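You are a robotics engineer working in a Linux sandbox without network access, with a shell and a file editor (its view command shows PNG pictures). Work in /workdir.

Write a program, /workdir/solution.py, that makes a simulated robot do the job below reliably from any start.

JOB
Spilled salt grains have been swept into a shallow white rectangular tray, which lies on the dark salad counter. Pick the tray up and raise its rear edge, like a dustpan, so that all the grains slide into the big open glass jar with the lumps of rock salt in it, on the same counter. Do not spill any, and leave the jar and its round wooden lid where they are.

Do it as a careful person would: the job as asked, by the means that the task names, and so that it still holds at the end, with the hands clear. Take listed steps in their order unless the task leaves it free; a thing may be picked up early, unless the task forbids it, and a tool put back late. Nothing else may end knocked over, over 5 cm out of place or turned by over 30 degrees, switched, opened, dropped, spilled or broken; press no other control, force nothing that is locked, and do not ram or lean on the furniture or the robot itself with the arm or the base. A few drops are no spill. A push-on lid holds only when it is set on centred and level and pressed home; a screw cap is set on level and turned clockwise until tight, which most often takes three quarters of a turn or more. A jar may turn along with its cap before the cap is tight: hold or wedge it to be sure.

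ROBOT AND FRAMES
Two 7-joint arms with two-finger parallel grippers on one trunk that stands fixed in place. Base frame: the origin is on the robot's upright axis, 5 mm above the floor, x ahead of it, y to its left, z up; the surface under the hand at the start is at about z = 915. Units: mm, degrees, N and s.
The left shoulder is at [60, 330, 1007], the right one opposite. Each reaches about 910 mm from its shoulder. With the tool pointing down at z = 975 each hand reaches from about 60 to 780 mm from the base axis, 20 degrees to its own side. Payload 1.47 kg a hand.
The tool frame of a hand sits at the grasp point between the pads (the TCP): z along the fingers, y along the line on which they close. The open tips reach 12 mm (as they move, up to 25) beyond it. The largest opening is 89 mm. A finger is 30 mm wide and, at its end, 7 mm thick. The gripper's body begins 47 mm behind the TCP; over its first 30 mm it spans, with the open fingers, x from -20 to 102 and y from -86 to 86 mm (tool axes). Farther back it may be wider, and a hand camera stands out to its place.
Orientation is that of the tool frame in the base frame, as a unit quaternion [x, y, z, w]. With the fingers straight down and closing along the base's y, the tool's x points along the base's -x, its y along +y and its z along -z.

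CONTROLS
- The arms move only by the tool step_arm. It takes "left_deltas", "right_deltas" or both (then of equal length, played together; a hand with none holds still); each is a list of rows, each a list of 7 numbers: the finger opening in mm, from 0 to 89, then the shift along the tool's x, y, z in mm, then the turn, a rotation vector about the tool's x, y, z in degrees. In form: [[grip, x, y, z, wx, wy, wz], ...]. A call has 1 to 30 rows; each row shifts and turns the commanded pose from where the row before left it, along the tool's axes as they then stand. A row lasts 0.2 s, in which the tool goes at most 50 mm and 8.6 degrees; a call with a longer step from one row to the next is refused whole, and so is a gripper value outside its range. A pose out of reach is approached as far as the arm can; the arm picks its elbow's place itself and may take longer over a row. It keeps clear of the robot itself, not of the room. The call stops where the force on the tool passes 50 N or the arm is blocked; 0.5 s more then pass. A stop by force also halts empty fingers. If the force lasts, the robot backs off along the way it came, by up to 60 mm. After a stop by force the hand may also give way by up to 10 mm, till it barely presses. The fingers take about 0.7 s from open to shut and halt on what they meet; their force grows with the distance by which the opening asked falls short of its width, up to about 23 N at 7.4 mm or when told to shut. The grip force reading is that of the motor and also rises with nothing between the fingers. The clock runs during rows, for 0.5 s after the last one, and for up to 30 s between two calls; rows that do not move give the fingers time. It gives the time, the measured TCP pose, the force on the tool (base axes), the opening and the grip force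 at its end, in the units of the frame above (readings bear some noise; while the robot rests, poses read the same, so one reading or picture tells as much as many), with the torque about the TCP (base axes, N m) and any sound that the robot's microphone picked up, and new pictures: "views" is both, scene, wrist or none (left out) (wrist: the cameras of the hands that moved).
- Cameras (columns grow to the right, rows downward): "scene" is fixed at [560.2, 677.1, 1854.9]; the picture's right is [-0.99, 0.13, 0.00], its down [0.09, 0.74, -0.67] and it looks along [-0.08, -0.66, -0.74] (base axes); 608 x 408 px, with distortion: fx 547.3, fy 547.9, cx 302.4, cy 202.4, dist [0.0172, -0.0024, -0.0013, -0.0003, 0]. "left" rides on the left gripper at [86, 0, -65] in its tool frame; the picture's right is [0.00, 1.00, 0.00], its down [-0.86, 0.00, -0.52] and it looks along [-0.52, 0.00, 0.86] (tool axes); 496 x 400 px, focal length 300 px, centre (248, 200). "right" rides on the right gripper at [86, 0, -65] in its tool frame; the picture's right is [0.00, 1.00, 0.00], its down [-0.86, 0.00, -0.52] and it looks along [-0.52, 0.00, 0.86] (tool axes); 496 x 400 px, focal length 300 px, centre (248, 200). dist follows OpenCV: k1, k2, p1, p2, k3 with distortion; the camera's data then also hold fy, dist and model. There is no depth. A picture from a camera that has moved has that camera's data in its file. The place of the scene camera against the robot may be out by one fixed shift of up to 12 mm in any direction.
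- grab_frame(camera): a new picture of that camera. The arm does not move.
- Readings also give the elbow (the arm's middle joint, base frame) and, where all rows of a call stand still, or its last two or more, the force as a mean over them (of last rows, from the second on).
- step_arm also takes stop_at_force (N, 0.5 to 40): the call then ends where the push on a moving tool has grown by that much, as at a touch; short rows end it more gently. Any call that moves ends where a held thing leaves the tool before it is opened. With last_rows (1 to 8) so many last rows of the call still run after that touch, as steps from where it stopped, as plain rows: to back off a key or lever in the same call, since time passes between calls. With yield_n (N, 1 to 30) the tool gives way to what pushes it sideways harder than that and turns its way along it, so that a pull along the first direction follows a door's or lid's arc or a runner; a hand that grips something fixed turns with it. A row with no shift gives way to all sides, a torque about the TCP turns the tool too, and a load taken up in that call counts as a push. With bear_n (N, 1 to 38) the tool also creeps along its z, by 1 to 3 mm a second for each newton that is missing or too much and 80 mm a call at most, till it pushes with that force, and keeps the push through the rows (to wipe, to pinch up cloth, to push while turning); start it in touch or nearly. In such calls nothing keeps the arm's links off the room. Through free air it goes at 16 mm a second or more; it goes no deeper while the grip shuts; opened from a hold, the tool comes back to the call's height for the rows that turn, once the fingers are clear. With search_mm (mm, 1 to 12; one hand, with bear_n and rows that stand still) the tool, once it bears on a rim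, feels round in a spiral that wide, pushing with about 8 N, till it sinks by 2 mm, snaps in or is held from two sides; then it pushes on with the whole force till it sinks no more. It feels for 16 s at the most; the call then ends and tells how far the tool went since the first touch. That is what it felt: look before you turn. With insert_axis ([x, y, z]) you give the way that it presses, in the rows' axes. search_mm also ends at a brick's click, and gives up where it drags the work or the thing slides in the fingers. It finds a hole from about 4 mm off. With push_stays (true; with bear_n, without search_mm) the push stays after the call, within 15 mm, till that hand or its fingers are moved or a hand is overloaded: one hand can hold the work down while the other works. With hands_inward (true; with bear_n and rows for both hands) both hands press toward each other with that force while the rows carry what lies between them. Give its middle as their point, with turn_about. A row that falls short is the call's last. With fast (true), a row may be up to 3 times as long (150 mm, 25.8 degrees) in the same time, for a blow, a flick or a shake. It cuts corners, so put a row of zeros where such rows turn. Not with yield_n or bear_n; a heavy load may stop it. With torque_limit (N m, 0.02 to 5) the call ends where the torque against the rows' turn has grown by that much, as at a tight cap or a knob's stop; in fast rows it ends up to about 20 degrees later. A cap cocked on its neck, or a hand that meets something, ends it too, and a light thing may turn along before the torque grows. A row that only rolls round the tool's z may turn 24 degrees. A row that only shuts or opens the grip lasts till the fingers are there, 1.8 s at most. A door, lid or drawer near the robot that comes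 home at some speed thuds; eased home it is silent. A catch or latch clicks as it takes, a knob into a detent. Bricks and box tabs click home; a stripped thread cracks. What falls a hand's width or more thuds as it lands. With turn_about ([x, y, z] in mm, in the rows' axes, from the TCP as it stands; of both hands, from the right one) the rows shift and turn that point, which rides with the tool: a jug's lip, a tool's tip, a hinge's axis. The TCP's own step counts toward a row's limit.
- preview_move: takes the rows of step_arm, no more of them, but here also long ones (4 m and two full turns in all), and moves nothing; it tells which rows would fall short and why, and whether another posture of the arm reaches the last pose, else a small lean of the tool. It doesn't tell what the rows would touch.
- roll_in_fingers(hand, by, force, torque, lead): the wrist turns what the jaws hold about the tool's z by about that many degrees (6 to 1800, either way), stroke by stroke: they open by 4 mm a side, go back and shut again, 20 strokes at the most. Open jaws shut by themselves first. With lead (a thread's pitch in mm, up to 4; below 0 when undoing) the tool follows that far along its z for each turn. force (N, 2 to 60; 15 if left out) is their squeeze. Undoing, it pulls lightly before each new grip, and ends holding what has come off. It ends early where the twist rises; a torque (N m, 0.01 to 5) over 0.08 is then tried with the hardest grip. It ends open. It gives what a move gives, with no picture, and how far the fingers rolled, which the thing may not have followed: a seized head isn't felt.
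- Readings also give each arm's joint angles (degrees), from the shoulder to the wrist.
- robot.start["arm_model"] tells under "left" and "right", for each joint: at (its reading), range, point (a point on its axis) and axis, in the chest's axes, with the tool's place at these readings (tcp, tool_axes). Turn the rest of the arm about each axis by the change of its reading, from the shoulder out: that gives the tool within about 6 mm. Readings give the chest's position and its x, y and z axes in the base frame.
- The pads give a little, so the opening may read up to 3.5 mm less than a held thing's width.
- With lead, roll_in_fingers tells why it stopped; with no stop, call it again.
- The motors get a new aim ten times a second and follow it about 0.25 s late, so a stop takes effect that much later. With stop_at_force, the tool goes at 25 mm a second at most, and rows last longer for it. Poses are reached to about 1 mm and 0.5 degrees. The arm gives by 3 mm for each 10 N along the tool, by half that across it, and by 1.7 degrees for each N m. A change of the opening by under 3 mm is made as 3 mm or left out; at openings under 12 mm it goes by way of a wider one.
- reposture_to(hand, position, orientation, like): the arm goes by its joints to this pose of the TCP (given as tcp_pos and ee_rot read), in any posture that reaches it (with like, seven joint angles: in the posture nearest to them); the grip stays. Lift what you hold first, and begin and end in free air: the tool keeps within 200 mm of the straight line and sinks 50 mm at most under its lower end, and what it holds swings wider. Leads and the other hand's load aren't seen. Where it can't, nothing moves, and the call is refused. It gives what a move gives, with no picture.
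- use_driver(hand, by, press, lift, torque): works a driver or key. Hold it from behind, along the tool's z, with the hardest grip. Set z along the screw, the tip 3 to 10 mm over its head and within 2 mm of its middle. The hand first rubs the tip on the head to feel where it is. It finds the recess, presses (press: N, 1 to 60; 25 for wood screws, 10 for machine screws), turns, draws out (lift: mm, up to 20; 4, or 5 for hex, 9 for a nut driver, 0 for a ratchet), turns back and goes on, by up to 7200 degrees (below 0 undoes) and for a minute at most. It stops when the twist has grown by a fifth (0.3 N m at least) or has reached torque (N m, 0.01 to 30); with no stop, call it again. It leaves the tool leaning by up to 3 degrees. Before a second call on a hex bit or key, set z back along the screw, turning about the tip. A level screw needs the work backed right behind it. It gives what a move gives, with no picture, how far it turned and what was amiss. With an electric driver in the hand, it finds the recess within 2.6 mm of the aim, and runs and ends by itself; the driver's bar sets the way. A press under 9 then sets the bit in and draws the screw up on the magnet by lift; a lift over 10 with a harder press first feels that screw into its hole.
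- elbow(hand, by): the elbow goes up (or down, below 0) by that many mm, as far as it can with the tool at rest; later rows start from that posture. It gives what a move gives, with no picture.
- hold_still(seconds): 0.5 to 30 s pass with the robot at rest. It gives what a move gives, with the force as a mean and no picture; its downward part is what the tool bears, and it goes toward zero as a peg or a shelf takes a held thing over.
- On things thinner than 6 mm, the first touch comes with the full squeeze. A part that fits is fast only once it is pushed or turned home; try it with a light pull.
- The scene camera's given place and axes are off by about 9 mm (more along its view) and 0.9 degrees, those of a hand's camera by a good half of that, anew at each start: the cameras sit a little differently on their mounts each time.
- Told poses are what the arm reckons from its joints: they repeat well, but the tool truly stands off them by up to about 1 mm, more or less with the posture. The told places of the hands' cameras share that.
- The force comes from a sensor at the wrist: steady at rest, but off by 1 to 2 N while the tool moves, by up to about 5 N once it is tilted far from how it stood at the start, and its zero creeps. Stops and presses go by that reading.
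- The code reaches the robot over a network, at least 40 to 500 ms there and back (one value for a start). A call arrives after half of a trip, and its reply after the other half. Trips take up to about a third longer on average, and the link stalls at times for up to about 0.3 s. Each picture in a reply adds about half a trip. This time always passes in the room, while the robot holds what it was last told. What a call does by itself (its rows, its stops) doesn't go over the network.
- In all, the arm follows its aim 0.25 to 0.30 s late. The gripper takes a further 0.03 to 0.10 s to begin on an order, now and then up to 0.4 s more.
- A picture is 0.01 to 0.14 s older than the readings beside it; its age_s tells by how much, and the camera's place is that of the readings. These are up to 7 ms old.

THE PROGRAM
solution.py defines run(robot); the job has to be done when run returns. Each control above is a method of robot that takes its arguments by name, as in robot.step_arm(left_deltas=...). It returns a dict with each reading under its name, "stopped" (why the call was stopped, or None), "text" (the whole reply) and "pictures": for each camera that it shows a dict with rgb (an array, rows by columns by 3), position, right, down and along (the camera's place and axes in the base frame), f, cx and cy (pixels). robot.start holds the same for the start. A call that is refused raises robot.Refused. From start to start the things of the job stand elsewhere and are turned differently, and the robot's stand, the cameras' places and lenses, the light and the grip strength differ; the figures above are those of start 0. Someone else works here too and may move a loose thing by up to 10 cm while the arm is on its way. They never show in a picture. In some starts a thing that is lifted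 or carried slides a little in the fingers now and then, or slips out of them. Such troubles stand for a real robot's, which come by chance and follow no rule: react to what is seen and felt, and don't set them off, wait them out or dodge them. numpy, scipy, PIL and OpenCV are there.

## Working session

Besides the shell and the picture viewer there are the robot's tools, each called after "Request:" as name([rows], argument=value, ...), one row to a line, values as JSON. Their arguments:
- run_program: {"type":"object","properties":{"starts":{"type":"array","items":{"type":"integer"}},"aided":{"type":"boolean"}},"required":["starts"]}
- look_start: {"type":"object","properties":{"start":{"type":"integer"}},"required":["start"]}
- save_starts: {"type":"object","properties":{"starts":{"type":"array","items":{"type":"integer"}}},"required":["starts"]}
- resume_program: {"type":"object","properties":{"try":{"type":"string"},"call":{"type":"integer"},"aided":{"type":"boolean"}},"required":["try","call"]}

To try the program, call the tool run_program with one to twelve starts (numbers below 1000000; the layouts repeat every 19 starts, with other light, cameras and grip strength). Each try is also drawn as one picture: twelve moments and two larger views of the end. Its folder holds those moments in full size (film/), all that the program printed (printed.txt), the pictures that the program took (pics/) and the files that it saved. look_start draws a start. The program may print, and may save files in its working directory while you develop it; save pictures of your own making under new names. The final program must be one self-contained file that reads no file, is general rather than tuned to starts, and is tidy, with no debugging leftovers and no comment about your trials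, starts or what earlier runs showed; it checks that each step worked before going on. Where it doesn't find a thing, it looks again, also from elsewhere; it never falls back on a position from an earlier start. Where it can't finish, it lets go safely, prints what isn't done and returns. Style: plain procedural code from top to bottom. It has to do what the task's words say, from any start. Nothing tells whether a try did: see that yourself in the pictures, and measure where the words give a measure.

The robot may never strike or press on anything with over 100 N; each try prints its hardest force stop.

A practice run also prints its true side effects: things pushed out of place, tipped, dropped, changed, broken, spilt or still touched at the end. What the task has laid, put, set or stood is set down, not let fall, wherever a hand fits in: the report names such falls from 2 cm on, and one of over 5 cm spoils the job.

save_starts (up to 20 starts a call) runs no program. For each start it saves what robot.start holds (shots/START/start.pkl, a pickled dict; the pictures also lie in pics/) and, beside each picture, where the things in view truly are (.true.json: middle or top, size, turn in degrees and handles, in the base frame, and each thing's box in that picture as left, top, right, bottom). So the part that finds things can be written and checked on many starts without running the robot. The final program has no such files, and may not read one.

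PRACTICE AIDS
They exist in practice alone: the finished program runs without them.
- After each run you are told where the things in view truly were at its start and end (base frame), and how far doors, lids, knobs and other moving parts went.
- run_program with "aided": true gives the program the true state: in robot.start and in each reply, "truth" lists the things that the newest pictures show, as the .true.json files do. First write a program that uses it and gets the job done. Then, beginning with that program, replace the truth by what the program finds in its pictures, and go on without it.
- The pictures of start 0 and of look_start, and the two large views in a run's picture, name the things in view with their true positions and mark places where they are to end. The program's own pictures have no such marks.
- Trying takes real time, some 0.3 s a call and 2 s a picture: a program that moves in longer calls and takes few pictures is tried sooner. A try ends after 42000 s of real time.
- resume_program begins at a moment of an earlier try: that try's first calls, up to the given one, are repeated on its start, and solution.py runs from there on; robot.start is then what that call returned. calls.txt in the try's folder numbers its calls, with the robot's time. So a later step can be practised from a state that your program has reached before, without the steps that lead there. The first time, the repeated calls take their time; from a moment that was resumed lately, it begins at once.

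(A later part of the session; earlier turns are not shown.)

View /workdir/dev/v.png

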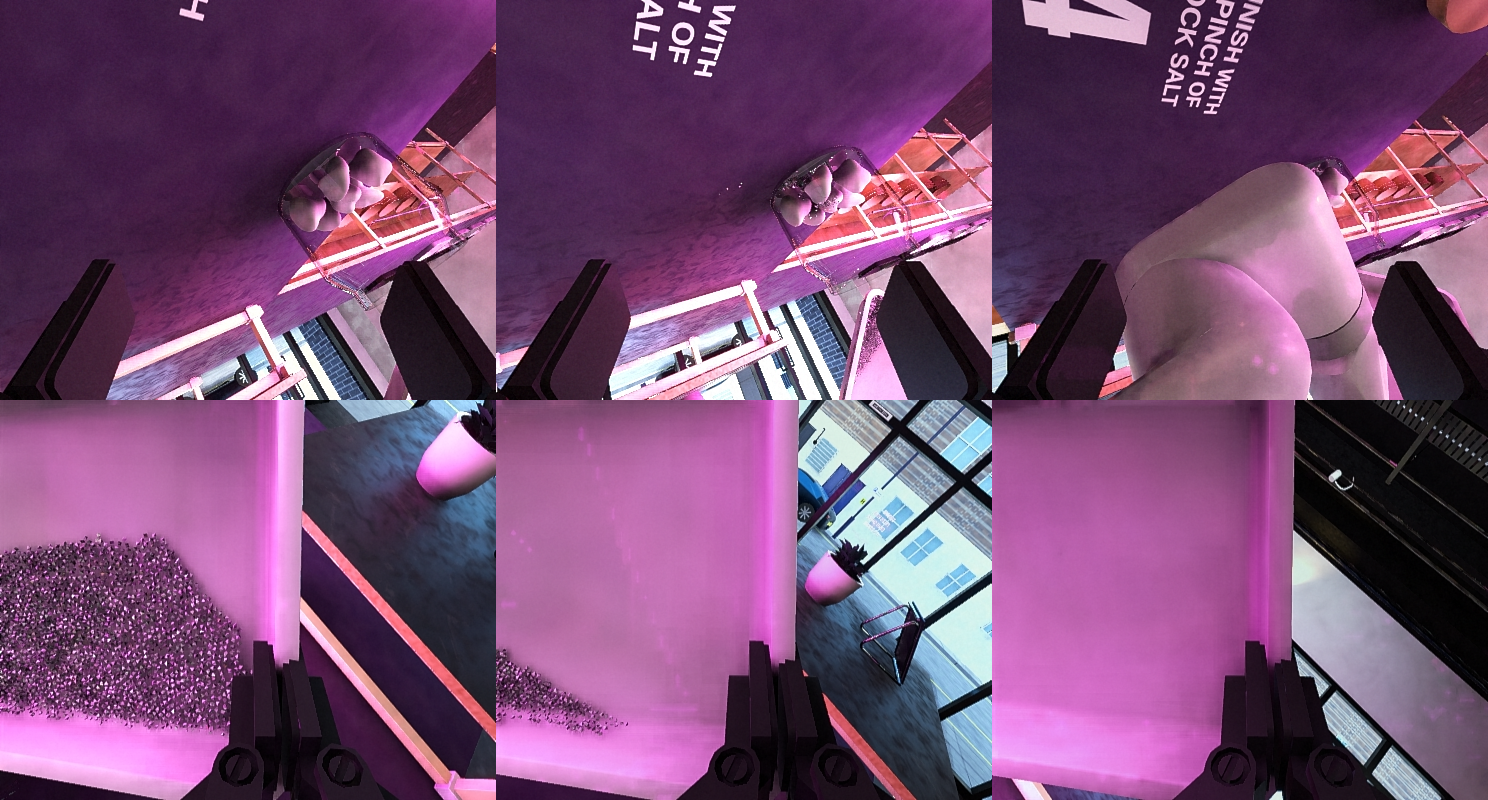

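```bash
cd /workdir && cmp dev/main.py solution.py; wc -l solution.py && sed -n 1,420p solution.py
```

```text
808 solution.py
"""Empty the tray of salt grains into the glass jar, and set the tray back on the counter.

One hand pinches a wall of the tray, carries it over the jar and raises its rear until the grains have run out
over the opposite corner. The other hand stays out of the way and lends its camera to watch the jar and the tray.
Lengths are in mm and angles in degrees (joint angles in radians); a pose is a position p and a rotation matrix R.
"""
import functools
import itertools

import cv2
import numpy as np
from scipy.optimize import least_squares
from scipy.spatial.transform import Rotation as Rot

UP = np.array([0.0, 0.0, 1.0])

# The part of the counter that is searched, and its height until that has been measured.
AREA_CENTRE = np.array([650.0, 0.0])
AREA_HALF = (400, 480)
NOMINAL_COUNTER = 915.0

# The tray. Its frame lies in the middle of its rim, with x along its length.
WALL_HALF = np.array([110.0, 85.0])
RIM_HALF = np.array([113.5, 88.5])
RIM_CORNER = 22.0
FLOOR_HALF = (94, 70)
TRAY_HEIGHT = 28.0
WALL_LEAN = np.radians(13.0)
TRAY_POINTS = np.array([[x * RIM_HALF[0], y * RIM_HALF[1], z] for x in np.linspace(-1, 1, 5)
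                        for y in np.linspace(-1, 1, 5) for z in (0, -TRAY_HEIGHT)])

# The jar. Its glass hardly shows, so it is found by the lumps of rock salt on its bottom.
JAR_RADIUS = 88.0
JAR_HEIGHT = 175.0
LUMP_RING = 52.0
LUMP_RADIUS = 21.5
LUMP_HEIGHT = 35.0

# The hand, in the tool's frame: shut finger tips, camera, and balls (x, y, z, radius) that enclose its body.
TIP = 24.5
FINGER_HALF = 15.0
CAMERA = np.array([86.0, 0.0, -65.0])
CAMERA_AXES = np.array([[0, 1, 0], [-0.855, 0, -0.518], [-0.518, 0, 0.855]]).T
HAND_BALLS = np.array([[0, 0, -260, 55], [0, 0, -190, 52], [0, 0, -130, 52], [0, 0, -90, 42], [86, 0, -75, 28],
                       [60, 0, -110, 35], [0, 45, -65, 28], [0, -45, -65, 28]], float)

# The moves.
TRAVEL_HEIGHT = 280.0
OPEN, AJAR, SHUT, WIDE = 44, 14, 0, 89
BITE = 24.0
LIFT = 60.0
CARRY_STEPS = 12
CARRY_TILT = 15.0
FULL_TILT = 120.0
SAG = 45.0
ATTEMPTS = 10
JAR_LOST = 'the jar is not seen in its place'
TRAY_LOST = 'the tray slipped out of the fingers'
TRAY_TURNED = 'the tray has turned in the fingers'


# ---------------------------------------------------------------- geometry

def turn(axis, degrees):
    K, angle = np.cross(np.eye(3), axis), np.radians(np.asarray(degrees))[..., None, None]
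    return np.eye(3) + np.sin(angle) * K + (1 - np.cos(angle)) * (K @ K)


def apply(R, v):
    return np.einsum('...ij,...j->...i', R, v)


def unit(v):
    return v / np.linalg.norm(v, axis=-1, keepdims=True)


def circle(count):
    angle = (np.arange(count) + 0.5) * 2 * np.pi / count
    return np.stack([np.cos(angle), np.sin(angle), 0 * angle], 1)


def grid(centre, z, half, step, yaw=0.0):
    x, y = np.meshgrid(np.arange(-half[0], half[0] + 0.1, step), np.arange(-half[1], half[1] + 0.1, step))
    return np.stack([x, y, 0 * x], -1) @ turn(UP, yaw).T + np.append(centre, z)


# ---------------------------------------------------------------- seeing

def project(picture, points):
    d = points - picture['position']
    depth = np.maximum(d @ picture['along'], 1e-3)
    x, y = d @ picture['right'] / depth, d @ picture['down'] / depth
    k1, k2, p1, p2, k3 = picture.get('dist', np.zeros(5))
    r2 = np.minimum(x * x + y * y, 1.5)
    gain = 1 + k1 * r2 + k2 * r2 ** 2 + k3 * r2 ** 3
    u = picture['cx'] + picture['f'] * (x * gain + 2 * p1 * x * y + p2 * (r2 + 2 * x * x))
    v = picture['cy'] + picture.get('fy', picture['f']) * (y * gain + p1 * (r2 + 2 * y * y) + 2 * p2 * x * y)
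    return np.clip(np.stack([u, v], -1) - 0.5, -1e4, 1e4)


def remount(picture, mount):
    """The picture with its camera shifted by mount[:3] and turned by mount[3:], in the camera's own axes."""
    axes = np.array([picture['right'], picture['down'], picture['along']]).T
    right, down, along = (axes @ Rot.from_rotvec(np.radians(mount[3:])).as_matrix()).T
    return dict(picture, position=picture['position'] + axes @ mount[:3], right=right, down=down, along=along)


def grey(picture):
    return picture['rgb'].astype(np.float32) @ np.float32([0.2, 0.4, 0.4]) + 12


def brightness(picture, points):
    """What the picture shows at a grid of points; NaN outside the picture."""
    return cv2.remap(grey(picture), np.float32(project(picture, points)), None, cv2.INTER_LINEAR, borderValue=np.nan)


def best_match(picture, centre, z, half, outlines):
    """Where, on the level plane at z, one of the outlines best encloses something bright: score, place, index."""
    step = 2.5
    size = int(max(np.abs(points).max() for points, _ in outlines) / step) + 2
    plane = grid(centre, z, np.array(half) + size * step, step)
    slope = np.nan_to_num(np.gradient(cv2.GaussianBlur(np.log(brightness(picture, plane)), (0, 0), 1.4), step))
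    slope = np.float32(slope / (np.hypot(*slope) + 0.015))
    best = (-1, centre, 0)
    for k, (points, normals) in enumerate(outlines):
        columns, rows = np.round(points[:, :2].T / step).astype(int) + size
        kernel = np.zeros((2, 2 * size + 1, 2 * size + 1), np.float32)
        kernel[:, rows, columns] = -normals[:, 1::-1].T / len(points)
        score = sum(cv2.matchTemplate(slope[i], kernel[i], cv2.TM_CCORR) for i in (0, 1))
        _, top, _, (column, row) = cv2.minMaxLoc(score)
        if top > best[0]:
            best = (top, plane[row + size, column + size, :2], k)
    return best


def rim_outline(yaw, scale):
    """Points on the outer edge of the tray's rim, from its middle, and their outward normals."""
    straight = np.append(RIM_HALF - RIM_CORNER, 0)
    normals = [circle(24)]
    points = [np.sign(normals[0]) * straight + RIM_CORNER * normals[0]]
    for axis, sign in itertools.product((0, 1), (1, -1)):
        along = np.linspace(-1, 1, int(straight[1 - axis] / 2.5))[:, None] * straight * np.eye(3)[1 - axis]
        normals.append(0 * along + sign * np.eye(3)[axis])
        points.append(along + normals[-1] * RIM_HALF[axis])
    return scale * np.vstack(points) @ turn(UP, yaw).T, np.vstack(normals) @ turn(UP, yaw).T


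def fit_rim(picture, z, centre, yaw, scale):
    """Draw the rim's outline, on the level plane at z, onto the nearest edges of the picture."""
    for reach in (8, 5, 3, 3):
        offsets = np.arange(-reach - 1, reach + 1.1, 0.25)
        spokes, normals = rim_outline(yaw, scale)
        profile = brightness(picture, (np.append(centre, z) + spokes)[:, None] + offsets[:, None] * normals[:, None])
        inner, outer = profile[:, :-8], profile[:, 8:]
        fall = np.nan_to_num(inner - outer)
        peak = np.maximum(fall - 0.7 * fall.max(1, keepdims=True), 0)
        shift = peak @ offsets[4:-4] / (peak.sum(1) + 1e-9)
        sharp = (inner > 1.1 * outer).any(1)
        A = np.column_stack([normals[:, :2], np.cross(spokes, normals)[:, 2], (spokes * normals).sum(1)])
        change = np.zeros(4)
        for spread in (reach, reach / 2, 1.5, 1, 1):
            weight = sharp / (1 + ((shift - A @ change) / spread) ** 2) ** 2
            change = np.linalg.solve(A.T * weight @ A + np.diag([0.01, 0.01, 100, 100]), A.T * weight @ shift)
        centre, yaw, scale = centre + change[:2], yaw + np.degrees(change[2]), scale * (1 + change[3])
    return centre, yaw, scale


def find_tray(picture, near, half, world):
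    """The tray's place, yaw and apparent scale, or None."""
    z = world['counter'] + TRAY_HEIGHT
    shapes = list(itertools.product(world['yaw'] + np.arange(-90, 90, 3.0), (0.96, 1.0, 1.04, 1.08)))
    score, place, k = best_match(picture, near, z, half, [rim_outline(*shape) for shape in shapes])
    if score > 0.55:
        place, yaw, scale = fit_rim(picture, z, place, *shapes[k])
        return dict(score=score, place=place, yaw=yaw, scale=scale, picture=picture)


def tray_in_place(picture, world):
    """Whether as much of the rim as the picture shows fits best where the tray is thought to be."""
    z = world['counter'] + TRAY_HEIGHT
    here = best_match(picture, world['tray'], z, (5, 5), [rim_outline(world['yaw'] + a, 1) for a in (-2, 0, 2)])[0]
    around = best_match(picture, world['tray'], z, (120, 120),
                        [rim_outline(world['yaw'] + a, 1) for a in range(-90, 90, 4)])[0]
    return here > 0.85 * around


def edge_fit(picture, points, tangents):
    """How well each outline (outline, point, xyz) lies on the picture's edges, with play for the camera's error.
    Directions in the picture are squared complex numbers, so that an edge counts whichever side is the brighter."""
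    down, right = np.gradient(cv2.GaussianBlur(np.log(grey(picture)), (0, 0), 0.8))
    edges = (right + 1j * down) ** 2
    edges = np.pad(edges / (np.abs(edges) + 0.0025), 1)
    pixels = project(picture, points)
    across = -(unit(project(picture, points + tangents) - pixels + 1e-9) @ [1, -1j]) ** 2
    best = np.zeros(len(points))
    for shift in itertools.product(np.linspace(-0.036, 0.036, 25) * picture['f'], repeat=2):
        u, v = np.moveaxis(np.clip(pixels + shift + 1.5, 0, np.array(edges.shape[::-1]) - 1).astype(int), -1, 0)
        best = np.maximum(best, (edges[v, u] * across).real.mean(1))
    return best


def sign_of_turning(pictures, pose, plan, world):
    """By how much the pictures fit a tray that has turned far in the fingers better than one that sits as taken."""
    p, R = pose
    rim, normals = rim_outline(world['yaw'], 1)
    pads = np.array([0, 0, TIP - BITE / 2])
    taken = (np.append(world['tray'], world['counter'] + TRAY_HEIGHT) + rim - plan['p']) @ plan['R'] - pads
    turns = np.vstack([turn(axis, np.arange(-60, 61, 2)) for axis in np.eye(3)[:2]])[:, None]
    turned, tangents = apply(turns, taken), apply(turns, np.cross(UP, normals) @ plan['R'])
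    fit = sum(edge_fit(picture, p + (pads + turned) @ R.T, tangents @ R.T) for picture in pictures.values())
    far = np.linalg.norm(turned - taken, axis=2).max(1) > SAG + 10
    return fit[far].max() - fit[~far].max()


def speckle(picture, points):
    """How much brighter than its close neighbours each point of a grid shows."""
    level = np.log(brightness(picture, points))
    level = np.nan_to_num(level, nan=np.nanmedian(level))
    return level - cv2.medianBlur(level, 5)


def find_grains(picture, world):
    """The specks on the tray's floor, as a mask whose columns run along the tray's x."""
    return np.abs(speckle(picture, grid(world['tray'], world['counter'] + 3, FLOOR_HALF, 1.5, world['yaw']))) > 0.08


def find_spill(before, after, world):
    """The specks that have come onto the counter round the jar between two pictures from the same place.
    What shows through the jar is left out, since its glass mirrors the grains inside."""
    points = grid(world['jar'], world['counter'], (220, 220), 1.5)
    in_the_open = jar_gap(np.linspace(points, after['position'], 25), world).min(0) > 8
    off_the_tray = np.linalg.norm(points[..., :2] - world['tray'], axis=-1) > 170
    bare = cv2.dilate(speckle(before, points), np.ones((5, 5))) < 0.1
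    return in_the_open & off_the_tray & bare & (speckle(after, points) > 0.2)


def lump_outline(ray, yaw):
    """The outline that the lumps, five round a sixth, cast along the ray on a level plane."""
    lumps = np.vstack([LUMP_RING * circle(5) @ turn(UP, yaw).T, np.zeros(3)])
    ahead = unit(ray - ray[2] * UP + 1e-6)
    squash = np.eye(3) + (abs(ray[2]) - 1) * np.outer(ahead, ahead)
    normals = np.tile(circle(20), (6, 1))
    points = np.repeat(lumps @ squash, 20, 0) + LUMP_RADIUS * normals
    free = (np.linalg.norm(points[:, None] - lumps @ squash, axis=2) < LUMP_RADIUS + 3).sum(1) == 1
    return points[free] @ np.linalg.inv(squash), unit(normals[free] @ squash)


def find_jar(picture, near, half, world, least=0.43):
    """The jar's place, or None."""
    z = world['counter'] + LUMP_HEIGHT
    ray = unit(np.append(near, z) - picture['position'])
    score, place, _ = best_match(picture, near, z, half, [lump_outline(ray, yaw) for yaw in range(0, 72, 6)])
    if score > least:
        return dict(score=score, place=place, picture=picture)


def fit_mount(sights, z):
    """From sights of the tray from different sides: how the camera sits on its mount, how high the rim is,
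    and the worst miss in pixels."""
    def corners(centre, yaw, scale):
        return centre + scale * (np.sign(circle(4)) * np.append(RIM_HALF, 0)) @ turn(UP, yaw).T

    def misses(x):
        model = corners(x[6:9], x[9], 1 + x[10] / 100)
        return np.ravel([project(remount(s['picture'], x[:6]), model) for s in sights]) - seen

    seen = np.ravel([project(s['picture'], corners(np.append(s['place'], z), s['yaw'], s['scale'])) for s in sights])
    likely = np.array([4, 4, 4, 0.5, 0.5, 0.5, 100, 100, 100, 100, 0.5])
    guess = np.array([0, 0, 0, 0, 0, 0, *sights[0]['place'], z, sights[0]['yaw'], 0])
    x = guess + least_squares(lambda x: np.append(misses(guess + x), x / likely), 0 * guess).x
    return x[:6], x[8], np.abs(misses(x)).max()


# ---------------------------------------------------------------- the arms' kinematics

def make_arm(start, hand):
    model = start['arm_model'][hand]
    chest, origin = np.array(start['chest axes']).T, np.array(start['chest position'])
    axis = unit(np.array(model['axis']) @ chest.T)
    low, high = np.radians(model['range']).T
    arm = dict(hand=hand, side=1 if hand == 'left' else -1, at=np.radians(model['at']), low=low, high=high, axis=axis,
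               point=np.array(model['point']) @ chest.T + origin, tcp=chest @ model['tcp'] + origin,
               R=Rot.from_matrix(chest @ np.array(model['tool_axes']).T).as_matrix(),
               mount=np.zeros(6), measured=False, faults=[])
    note(arm, start)
    return arm


def note(arm, reply):
    hand = arm['hand']
    arm['pose'] = np.array(reply[hand + '_tcp_pos'], float), Rot.from_quat(reply[hand + '_ee_rot']).as_matrix()
    arm['width'] = reply[hand + '_grip_width']
    return reply


def forward(arm, q):
    """For each of the postures q: the tool's pose, and a point and the direction of each joint's axis."""
    R, shift, points, axes = np.tile(np.eye(3), (len(q), 1, 1)), np.zeros((len(q), 3)), [], []
    for k in range(7):
        points.append(R @ arm['point'][k] + shift)
        axes.append(R @ arm['axis'][k])
        R = R @ turn(arm['axis'][k], np.degrees(q[:, k] - arm['at'][k]))
        shift = points[-1] - R @ arm['point'][k]
    return R @ arm['tcp'] + shift, R @ arm['R'], np.stack(points, 1), np.stack(axes, 1)


def solve(arm, q, p, R, rounds):
    """The postures that the least joint motion leads to from q toward the poses, their miss and their joints' axes."""
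    for k in range(rounds + 1):
        p_now, R_now, points, axes = forward(arm, q)
        error = np.hstack([(p - p_now) / 300, Rot.from_matrix(R @ R_now.transpose(0, 2, 1)).as_rotvec()])
        if k == rounds:
            return q, 300 * np.linalg.norm(error, axis=1), points, axes
        J = np.concatenate([np.cross(axes, p_now[:, None] - points) / 300, axes], 2)
        step = (J @ np.linalg.solve(J.transpose(0, 2, 1) @ J + 3e-4 * np.eye(6), error[..., None]))[..., 0]
        q = q + step / np.maximum(1, np.abs(step).max(1, keepdims=True) / 0.3)


def stretch(arm, p, R):
    """The least distance from shoulder to wrist that the poses need."""
    v = p - 247 * R[..., 2] - arm['point'][0]
    along = (v * R[..., 2]).sum(-1)
    return np.hypot(along, np.sqrt(np.maximum((v * v).sum(-1) - along ** 2, 0)) - 76)


def within_reach(arm, p, R):
    """The point p, drawn level toward the shoulder as far as need be."""
    points = p + np.arange(0, 300, 5)[:, None] * unit((arm['point'][0] - p) * (1 - UP))
    return points[np.argmax(stretch(arm, points, R) < 625)]


# ---------------------------------------------------------------- clearances

def box_gap(*outside):
    outside = np.stack(np.broadcast_arrays(*outside))
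    return np.linalg.norm(np.maximum(outside, 0), axis=0) + np.minimum(outside.max(0), 0)


def jar_gap(points, world):
    beside = np.linalg.norm(points[..., :2] - world['jar'], axis=-1) - JAR_RADIUS
    return box_gap(beside, points[..., 2] - world['counter'] - JAR_HEIGHT)


def fittings_gap(points, world):
    """The distance from the zones, on both sides of the work area, where the shelf or the dispenser may stand."""
    x, y, z = points[..., 0], np.abs(points[..., 1]), points[..., 2] - world['counter']
    return np.minimum(box_gap(200 - x, 430 - y, z - 190), box_gap(330 - x, 600 - y, z - 480))


def room_gap(arm, points, world):
    """The distance from jar, fittings and counter, and from the robot's mast, other shoulder and parked hand."""
    x, y, z = points[..., 0], -arm['side'] * points[..., 1], points[..., 2] - world['counter']
    return np.min([jar_gap(points, world), fittings_gap(points, world), z - 30,
                   np.hypot(x + 30, y) - 45, np.hypot(x - 60, y - 330) - 100, box_gap(x - 380, 420 - y)], 0)


def hand_gap(arm, p, R, world):
    balls = p[..., None, :] + apply(R[..., None, :, :], HAND_BALLS[:, :3])
    return np.minimum((room_gap(arm, balls, world) - HAND_BALLS[:, 3]).min(-1), jar_gap(p, world) - 35)


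def link_gap(arm, points, axes, world):
    elbow, wrist = points[:, 3], points[:, 5]
    balls = [elbow + f * (wrist - elbow) + s * 70 * axes[:, 3] for f in (0, 0.3) for s in (-1, 1)]
    balls += [elbow + 0.65 * (wrist - elbow)] + [wrist + s * 45 * axes[:, 5] for s in (-1, 1)]
    return room_gap(arm, np.stack(balls, 1), world).min(1) - 60


# ---------------------------------------------------------------- planning

def ramp(value, good, bad):
    """A cost: 0 on the good side, 1 at bad, and steeply more beyond."""
    x = np.maximum((value - good) / (bad - good), 0)
    return x ** 2 + 20 * np.maximum(x - 1, 0)


def posture_cost(arm, q, miss, points, axes, world):
    play, elbow = np.degrees(np.minimum(q - arm['low'], arm['high'] - q).min(1)), np.degrees(q[:, 3])
    return (ramp(play, 30, 6) + ramp(elbow, 65, 35) + ramp(elbow, 135, 160)
            + ramp(link_gap(arm, points, axes, world), 60, 0) + ramp(miss, 1, 4))


def postures(arm, p, R, world):
    """An elbow-up posture for each pose, and its cost."""
    toward = p - 247 * R[..., 2] - arm['point'][0]
    best, cost = np.zeros((len(p), 7)), np.full(len(p), np.inf)
    for roll in (-120, 0, 120):
        q = np.tile(np.radians([0, 20, 0, 80, 0, 70, roll]), (len(p), 1))
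        q[:, 0] = np.arctan2(toward[:, 1], toward[:, 0]) * np.sign(arm['axis'][0, 2])
        q, miss, points, axes = solve(arm, q, p, R, 25)
        q = (q + np.pi) % (2 * np.pi) - np.pi
        c = posture_cost(arm, q, miss, points, axes, world) + 0.3 * q[:, 2] ** 2 + 0.05 * q[:, 4] ** 2
        best[c < cost], cost = q[c < cost], np.minimum(c, cost)
    return best, cost + ramp(hand_gap(arm, p, R, world), 40, 5)


def path_cost(arm, q, p, R, world):
    """Follow paths (path, step, ...) from the postures q, and give the cost of each one's worst step."""
    worst = np.zeros(len(q))
    for k in range(p.shape[1]):
        before = q
        q, miss, points, axes = solve(arm, q, p[:, k], R[:, k], 3)
        jump = np.degrees(np.abs(q - before).max(1))
        worst = np.maximum(worst, posture_cost(arm, q, miss, points, axes, world) + ramp(jump, 18, 40))
    return worst


def aimed(eye, target, top):
    """Tool poses that put the camera at eye, looking at the target, with its picture's top toward top."""
    along = unit(target - eye)
    right = unit(np.cross(along, top))
    R = Rot.from_matrix(np.stack([right, np.cross(along, right), along], -1) @ CAMERA_AXES.T).as_matrix()
    return eye - R @ CAMERA, R


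def viewpoints(arm, place, world):
    """Poses and postures that show a place on the counter: the best first, then ever the one most unlike the others."""
    target = np.append(place, world['counter'] + TRAY_HEIGHT)
    eye = np.repeat(grid(place, 0, (300, 300), 75).reshape(-1, 3), 8, 0) + (world['counter'] + TRAVEL_HEIGHT + 100) * UP
    p, R = aimed(eye, target, np.tile(circle(8), (len(eye) // 8, 1)))
```

```bash
cd /workdir && sed -n 420,1000p solution.py
```

```text
    p, R = aimed(eye, target, np.tile(circle(8), (len(eye) // 8, 1)))
    q, cost = postures(arm, p, R, world)
    cost += ramp(-R[:, 2, 2], 0.8, 0.5) + ramp(np.abs(p[:, 1]), 380, 480)
    aside = np.linalg.norm(eye[:, :2] - place, axis=1)
    looks = np.hstack([R.reshape(-1, 9), (eye - target) / 150])
    chosen = [np.argmin(cost + aside / 200)]
    for _ in range(4):
        unlike = np.linalg.norm(looks[:, None] - looks[chosen], axis=2).min(1)
        chosen.append(np.argmin(cost + ramp(aside, 170, 300) - unlike))
    return [(p[k], R[k], q[k]) for k in chosen if cost[k] < 4]


def wall_grasps():
    """Pinches of the tray's walls, in the tray's frame. A slanted finger covers less of the wall, and so costs more."""
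    grasps = []
    for out, place, slant, flip in itertools.product(([1, 0], [-1, 0], [0, 1], [0, -1]), (-0.5, 0, 0.5),
                                                     (-40, -28, -15, 0, 15, 28, 40), (1, -1)):
        out = np.append(out, 0.0)
        along = np.cross(UP, out)
        rise = np.cos(WALL_LEAN) * UP + np.sin(WALL_LEAN) * out
        a = np.radians(slant)
        z, y = -np.cos(a) * rise - np.sin(a) * along, flip * np.cross(along, rise)
        rim = out * (np.abs(out[:2]) @ WALL_HALF - 2) + along * place * (np.abs(along[:2]) @ WALL_HALF)
        tip = rim - rise * (BITE - FINGER_HALF * abs(np.sin(a)))
        grasps.append(dict(p=tip - TIP * z, R=np.stack([np.cross(y, z), y, z], 1), rim=rim[:2], out=out[:2],
                           along=along[:2], cost=0.6 * abs(place) + (slant / 40) ** 2))
    return grasps


def pour_poses(world, aim, corner, yaws, tilts):
    """Poses (yaw, tilt) of the tray as it tips over that corner. The corner stays above the jar's mouth, and is off
    its middle by aim when the grains run out."""
    R = turn(UP, yaws)[:, None] @ turn(np.cross(UP, unit(np.append(corner, 0))), tilts)
    height = JAR_HEIGHT + np.interp(tilts, [15, 45, 75, 100], [95, 55, 22, 12])
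    aside = np.interp(tilts, [15, 75], [2, 1])[:, None] * aim
    lip = np.append(world['jar'], world['counter']) + height[:, None] * UP + aside
    return lip - R @ np.append(corner * (WALL_HALF - 4), 0), R


def carry_poses(world, aim, corner, swings, rise):
    """Poses (swing, step) of the tray from above its place to the pour. It gains its height over the first part,
    rise, of the way; a rise below 0 means that it does so before it sets off."""
    s = np.linspace(0, 1, CARRY_STEPS + 1)
    start = np.append(world['tray'], world['counter'] + TRAY_HEIGHT + LIFT)
    end = pour_poses(world, aim, corner, world['yaw'] + swings, np.array([CARRY_TILT]))[0]
    c = start + np.interp(s, [max(-rise, 0), 1], [0, 1])[:, None] * (end - start)
    c[..., 2] = start[2] + np.minimum(s / abs(rise), 1) * (end[..., 2] - start[2])
    tilt = turn(np.cross(UP, unit(np.append(corner, 0))), CARRY_TILT * s ** 2)
    return c, turn(UP, world['yaw'] + swings[:, None] * s) @ tilt


def tray_routes(world, aim):
    """Ways for the tray to go to the jar and tip: its centres, its rotations, the corner it tips over, the cost."""
    swings, tilts = np.arange(-160.0, 161, 16), np.linspace(CARRY_TILT, FULL_TILT, 11)[1:]
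    routes = []
    for corner, rise in itertools.product(np.sign(circle(4)[:, :2]), (-0.3, 0.3, 0.6)):
        carry = carry_poses(world, aim, corner, swings, rise)
        pour = pour_poses(world, aim, corner, world['yaw'] + swings, tilts)
        c, R = (np.concatenate(part, 1) for part in zip(carry, pour))
        points = c[..., None, :] + apply(R[..., None, :, :], TRAY_POINTS)
        from_shoulders = np.hypot(points[..., 0] - 60, np.abs(points[..., 1]) - 330).min((1, 2))
        from_fittings = fittings_gap(points, world).min(2)
        length = np.linalg.norm(c[:, CARRY_STEPS, :2] - c[:, 0, :2], axis=1)
        cost = (ramp(jar_gap(points[:, :CARRY_STEPS + 1] - SAG * UP, world).min((1, 2)), 22, 10)
                + ramp(from_shoulders, 220, 130)
                + ramp(from_fittings.min(1) - np.minimum(from_fittings[:, 0] + 15, 0), 20, -30)
                + length / 500 + 0.3 * (swings / 120) ** 2 + 0.5 * (corner[0] != world['heap']))
        routes.append((c, R, np.tile(corner, (len(swings), 1)), cost))
    return [np.concatenate(column) for column in zip(*routes)]


def plan_pour(arm, world, aim):
    """The cheapest pinch and route for this arm: the tool's pose and posture at the pinch and its path from there.
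    A pinch in line with the pouring corner is preferred, as that corner then stays put if the tray turns in it."""
    route_c, route_R, corners, route_cost = tray_routes(world, aim)
    grasps = wall_grasps()
    heading = turn(UP, world['yaw'])
    p = np.append(world['tray'], world['counter'] + TRAY_HEIGHT) + np.array([heading @ g['p'] for g in grasps])
    R = np.array([heading @ g['R'] for g in grasps])
    q, grasp_cost = postures(arm, p, R, world)
    options = []
    for i in np.flatnonzero(grasp_cost < 5):
        g = grasps[i]
        usable = (route_cost < 6) & (corners @ g['out'] < 0)
        path_p, path_R = route_c[usable] + route_R[usable] @ g['p'], route_R[usable] @ g['R']
        lever = (corners[usable] * WALL_HALF - g['rim']) @ g['along']
        cost = (route_cost[usable] + g['cost'] + grasp_cost[i] + (lever / 185) ** 2 + 4 * arm['faults'].count(i)
                + ramp(hand_gap(arm, path_p, path_R, world).min(1), 40, 5))
        guess = cost + ramp(stretch(arm, path_p, path_R).max(1), 590, 642)
        options += [(guess[k], cost[k], i, path_p[k], path_R[k]) for k in np.argsort(guess)[:40] if guess[k] < 12]
    if not options:
        return dict(cost=np.inf)
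    _, cost, grasp, path_p, path_R = (np.array(column) for column in zip(*sorted(options, key=lambda o: o[0])[:1500]))
    cost += path_cost(arm, q[grasp], path_p, path_R, world)
    k = np.argmin(cost)
    i = grasp[k]
    return dict(cost=cost[k], grasp=i, p=p[i], R=R[i], q=q[i], path=list(zip(path_p[k], path_R[k])))


def best_plan(arm, world):
    """A plan that aims at the middle of the jar's mouth or, if that is hard to reach, at its near side."""
    plan = plan_pour(arm, world, np.zeros(3))
    if plan['cost'] > 5:
        near = plan_pour(arm, world, 25 * unit(np.append(arm['point'][0, :2] - world['jar'], 0)))
        if near['cost'] < plan['cost'] - 1.5:
            return dict(near, cost=near['cost'] + 1.5)
    return plan


# ---------------------------------------------------------------- moving

def rows_along(pose, path, grip, mm, degrees):
    rows = []
    for (p0, R0), (p1, R1) in zip([pose, *path], path):
        w = Rot.from_matrix(R0.T @ R1).as_rotvec()
        count = int(max(np.linalg.norm(p1 - p0) / mm, np.degrees(np.linalg.norm(w)) / degrees)) + 1
        for k in range(count):
            R = R0 @ Rot.from_rotvec(w * k / count).as_matrix()
            rows.append([grip, *(R.T @ (p1 - p0) / count).tolist(), *np.degrees(w / count).tolist()])
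    return rows


def go(robot, arm, path, grip, mm=30, degrees=6, **options):
    """Move the tool straight from pose to pose, by at most so much in a row. Tells whether it got there."""
    rows = rows_along(arm['pose'], path, grip, mm, degrees)
    for k in range(0, len(rows), 30):
        if note(arm, robot.step_arm(**{arm['hand'] + '_deltas': rows[k:k + 30]}, **options))['stopped']:
            return False
    return np.linalg.norm(arm['pose'][0] - path[-1][0]) < 6


def can_follow(robot, arm, path):
    rows = rows_along(arm['pose'], path, OPEN, 1000, 180)
    return 'every row is in reach' in robot.preview_move(**{arm['hand'] + '_deltas': rows})['text']


def travel(robot, arm, p, R, q):
    """Move by the joints, in free air. Tells whether the tool got there."""
    try:
        reply = robot.reposture_to(hand=arm['hand'], position=p.tolist(), like=np.degrees(q).tolist(),
                                   orientation=Rot.from_matrix(R).as_quat().tolist())
    except robot.Refused:
        return False
    return not note(arm, reply)['stopped']


def set_grip(robot, arm, grip):
    note(arm, robot.step_arm(**{arm['hand'] + '_deltas': [[grip, 0, 0, 0, 0, 0, 0]] * 2}))


def holds_wall(arm):
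    return 1.2 < arm['width'] < 8


def way_out(arm, p, R, world):
    """Poses that lead from a pinch at (p, R) back along the fingers and up to the travel height."""
    near = p - 50 * R[:, 2]
    hover = within_reach(arm, near - 60 * R[:, 2] + 50 * UP, R)
    high = within_reach(arm, np.append(hover[:2], max(hover[2], world['counter'] + TRAVEL_HEIGHT)), R)
    return [(near, R), (hover, R), (high, R)]


def park(robot, arm, world):
    """Take the arm out to its own side, with its camera on the jar."""
    eye = np.array([[210, arm['side'] * 620, world['counter'] + 425]])
    p, R = aimed(eye, np.append(world['jar'], world['counter'] + 95), -UP)
    return travel(robot, arm, p[0], R[0], postures(arm, p, R, world)[0][0])


# ---------------------------------------------------------------- looking

def snap(robot, camera):
    return robot.grab_frame(camera=camera)['pictures'][camera]


def hand_picture(robot, arm):
    return remount(snap(robot, arm['hand']), arm['mount'])


def look_at(robot, arm, find, place, world):
    """Look for a thing round a place, and from another side if it doesn't show."""
    for view in viewpoints(arm, place, world)[:3]:
        sight = travel(robot, arm, *view) and find(hand_picture(robot, arm), place, (180, 180), world)
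        if sight:
            return dict(sight, view=view)


def seek(robot, arm, find, place, world):
    """A close sight of a thing: at its place, else where the scene camera now has it, else anywhere on the counter."""
    sight = look_at(robot, arm, find, place, world)
    if not sight:
        hint = find(snap(robot, 'scene'), AREA_CENTRE, AREA_HALF, world)
        sweep = grid(AREA_CENTRE, 0, (200, 300), 200).reshape(-1, 3)[:, :2]
        for place in ([hint['place']] if hint else []) + list(sweep):
            sight = look_at(robot, arm, find, place, world)
            if sight:
                break
    if sight and np.linalg.norm(sight['place'] - place) > 60:
        return look_at(robot, arm, find, sight['place'], world)
    return sight


def measure_mount(robot, arm, world):
    """Look at the tray from several sides, to learn how the hand's camera sits and how high the counter is."""
    sights = [travel(robot, arm, *view) and find_tray(snap(robot, arm['hand']), world['tray'], (130, 130), world)
              for view in viewpoints(arm, world['tray'], world)[::-1]]
    sights = [sight for sight in sights if sight]
    if len(sights) >= 3:
        mount, rim, miss = fit_mount(sights, world['counter'] + TRAY_HEIGHT)
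        if miss < 5.5:
            arm.update(mount=mount, measured=True)
            world['counter'] = rim - TRAY_HEIGHT


def watch(robot, watcher):
    return {camera: snap(robot, camera) for camera in ('scene', watcher['hand'])}


def jar_in_place(pictures, world):
    """False if the watching cameras that see the jar all have it elsewhere than before."""
    sights = {camera: find_jar(pictures[camera], world['jar'], (110, 110), world, least=0.33) for camera in pictures}
    now, before = {camera: sight['place'] for camera, sight in sights.items() if sight}, world['jar_seen']
    shifts = [np.linalg.norm(now[camera] - before[camera]) for camera in now if camera in before]
    world['jar_seen'] = {**now, **before}
    return world['false_alarms'] > 1 or min(shifts, default=0) < 12


# ---------------------------------------------------------------- the job

def approach(robot, arm, watcher, plan, world):
    """Bring the open fingers down astride the tray's wall. Gives None, or what went wrong."""
    p, R = plan['p'], plan['R']
    near, hover, high = way_out(arm, p, R, world)
    q = plan['q'][None]
    for point, _ in (near, hover, high):
        q = solve(arm, q, point[None], R[None], 8)[0]
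    if not (travel(robot, arm, *high, q[0]) and go(robot, arm, [hover], OPEN)):
        arm['faults'].append(plan['grasp'])
        return 'the arm did not get to the tray'
    if not can_follow(robot, arm, [near, (p, R), *plan['path']]):
        arm['faults'].append(plan['grasp'])
        return 'the pour would be out of reach'
    if not jar_in_place(watch(robot, watcher), world):
        return JAR_LOST
    if not (tray_in_place(hand_picture(robot, arm), world) and go(robot, arm, [near], OPEN, mm=20)
            and tray_in_place(hand_picture(robot, arm), world)):
        return 'the tray is not seen in its place'
    if not go(robot, arm, [(p - 9 * R[:, 2], R)], OPEN, mm=5, stop_at_force=5):
        return 'the fingers met something on their way down'


def pinch(robot, arm, plan):
    """Take the wall as deep as the counter allows. Gives None, or what went wrong."""
    p, R = plan['p'], plan['R']
    set_grip(robot, arm, AJAR)
    go(robot, arm, [(p + 2 * R[:, 2], R)], AJAR, mm=1.5, stop_at_force=3)
    go(robot, arm, [(arm['pose'][0] - 2 * R[:, 2], R)], AJAR)
    set_grip(robot, arm, SHUT)
    if not holds_wall(arm) or np.linalg.norm(arm['pose'][0] - p) > 7:
        return 'the fingers did not get hold of the wall'


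def carry_and_pour(robot, arm, watcher, plan, world):
    """Lift the tray, carry it over the jar and tip it, with checks on the way. Gives None, or what went wrong."""
    path, half, over, tipped = plan['path'], CARRY_STEPS // 2, CARRY_STEPS + 1, CARRY_STEPS + 4
    legs = [(path[:1], 10, 4), (path[1:half], 20, 4), (path[half:over], 20, 4), (path[over:tipped], 30, 2)]
    for leg, mm, degrees in legs:
        if not (go(robot, arm, leg, SHUT, mm, degrees) and holds_wall(arm)):
            return 'the arm did not get to the jar' if holds_wall(arm) else TRAY_LOST
        pictures = watch(robot, watcher)
        if world['regrasps'] < 3 and sign_of_turning(pictures, arm['pose'], plan, world) > 0.25:
            world['regrasps'] += 1
            return TRAY_TURNED
        if not jar_in_place(pictures, world):
            return JAR_LOST
    if not (go(robot, arm, path[tipped:], SHUT, degrees=1) and holds_wall(arm)):
        return 'the tray was not tipped all the way' if holds_wall(arm) else TRAY_LOST
    note(arm, robot.hold_still(seconds=1.5))


def put_back(robot, arm, plan, mm):
    """Retrace the path, higher over the jar where the arm can, and lower the tray until it lies flat on the counter."""
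    path = [(plan['p'], plan['R']), *plan['path']]
    for higher in (40, 20, 0):
        p, R = arm['pose']
        k = np.argmin([np.linalg.norm(p - p1) + 100 * np.linalg.norm(R - R1) for p1, R1 in path])
        if k == 0 or not holds_wall(arm):
            break
        back = [(path[i][0] + higher * min(i / CARRY_STEPS, 1) * UP, path[i][1]) for i in range(k, 0, -1)]
        if (higher == 0 or can_follow(robot, arm, back)) and go(robot, arm, back, SHUT, mm):
            break
    if holds_wall(arm):
        go(robot, arm, [(plan['p'] - 3 * UP, plan['R'])], SHUT, mm=3, stop_at_force=15)
    if not holds_wall(arm):
        print('On the way back,', TRAY_LOST)


def let_go(robot, arm, world):
    """Open the fingers and take the hand up and away."""
    p, R = arm['pose']
    if p[2] < world['counter'] + TRAY_HEIGHT + 45:
        if arm['width'] < AJAR:
            set_grip(robot, arm, AJAR)
        go(robot, arm, [(p - 9 * R[:, 2], R)], max(AJAR, round(arm['width'])), mm=5)
        set_grip(robot, arm, OPEN)
        go(robot, arm, way_out(arm, p, R, world), OPEN)
    elif p[2] < world['counter'] + TRAVEL_HEIGHT - 10:
        go(robot, arm, [(within_reach(arm, np.append(p[:2], world['counter'] + TRAVEL_HEIGHT), R), R)], OPEN)
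    set_grip(robot, arm, WIDE)


def inspect_jar(robot, arm, before, world):
    """Look at the jar again as before the pour. Gives None, or what is amiss."""
    now = travel(robot, arm, *before['view']) and find_jar(hand_picture(robot, arm), world['jar'], (180, 180), world)
    if not now or np.linalg.norm(now['place'] - world['jar']) > 20:
        return JAR_LOST
    if find_spill(before['picture'], now['picture'], world).sum() > 60:
        return 'some grains lie on the counter beside the jar'


def empty_tray(robot, arm, watcher, world):
    """Look, pick up, pour and put back until the tray is seen to be empty. Gives None, or what went wrong last."""
    problem, flaw, lifted, pours = None, None, False, 0
    for attempt in range(ATTEMPTS + 1):
        if not park(robot, watcher, world):
            return 'the spare arm could not be moved out of the way'
        sight = seek(robot, arm, find_tray, world['tray'], world)
        if sight and not arm['measured']:
            world.update(tray=sight['place'], yaw=sight['yaw'])
            measure_mount(robot, arm, world)
            sight = seek(robot, arm, find_tray, world['tray'], world)
        if not sight:
            return 'the tray was not found'
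        world.update(tray=sight['place'], yaw=sight['yaw'])

        grains = find_grains(sight['picture'], world)
        if lifted and grains.sum() < 15:
            return flaw if pours else 'the tray is empty, but the grains may have missed the jar: ' + problem
        if attempt == ATTEMPTS or pours == 3:
            return problem or 'some grains are left in the tray'
        world['heap'] = 1 if grains[:, grains.shape[1] // 2:].sum() > grains.sum() / 2 else -1

        sight = seek(robot, arm, find_jar, world['jar'], world)
        if not sight:
            return 'the jar was not found'
        if problem == JAR_LOST and np.linalg.norm(sight['place'] - world['jar']) < 10:
            world['false_alarms'] += 1
        world.update(jar=sight['place'], jar_seen={})
        jar_in_place(watch(robot, watcher), world)

        plan = best_plan(arm, world)
        if plan['cost'] > 3 and best_plan(watcher, world)['cost'] < plan['cost'] - 1.5:
            arm, watcher = watcher, arm
            continue
        if plan['cost'] > 15:
            return 'neither arm can take the tray to the jar'

        problem = approach(robot, arm, watcher, plan, world) or pinch(robot, arm, plan)
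        if not problem:
            lifted = True
            problem = carry_and_pour(robot, arm, watcher, plan, world)
        if holds_wall(arm):
            put_back(robot, arm, plan, mm=10 if problem else 30)
        let_go(robot, arm, world)
        if problem:
            print('Starting over:', problem)
        else:
            pours += 1
            flaw = flaw or inspect_jar(robot, arm, sight, world)


def first_look(start):
    """Rough places of the tray and the jar, where the search with a hand's camera will begin."""
    world = dict(counter=NOMINAL_COUNTER, tray=AREA_CENTRE - [0, 150], jar=AREA_CENTRE + [0, 150], yaw=0.0, heap=0,
                 false_alarms=0, regrasps=0)
    for thing, find in (('tray', find_tray), ('jar', functools.partial(find_jar, least=0.25))):
        sights = [find(picture, AREA_CENTRE, AREA_HALF, world) for picture in start['pictures'].values()]
        if any(sights):
            sight = max(filter(None, sights), key=lambda sight: sight['score'])
            world.update({thing: sight['place'], 'yaw': sight.get('yaw', world['yaw'])})
    return world


def run(robot):
    world = first_look(robot.start)
    arms = [make_arm(robot.start, hand) for hand in ('left', 'right')]
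    arm, watcher = sorted(arms, key=lambda arm: best_plan(arm, world)['cost'])
    problem = empty_tray(robot, arm, watcher, world)
    print('Not done: ' + problem if problem else 'The grains are in the jar, and the empty tray lies on the counter.')
```

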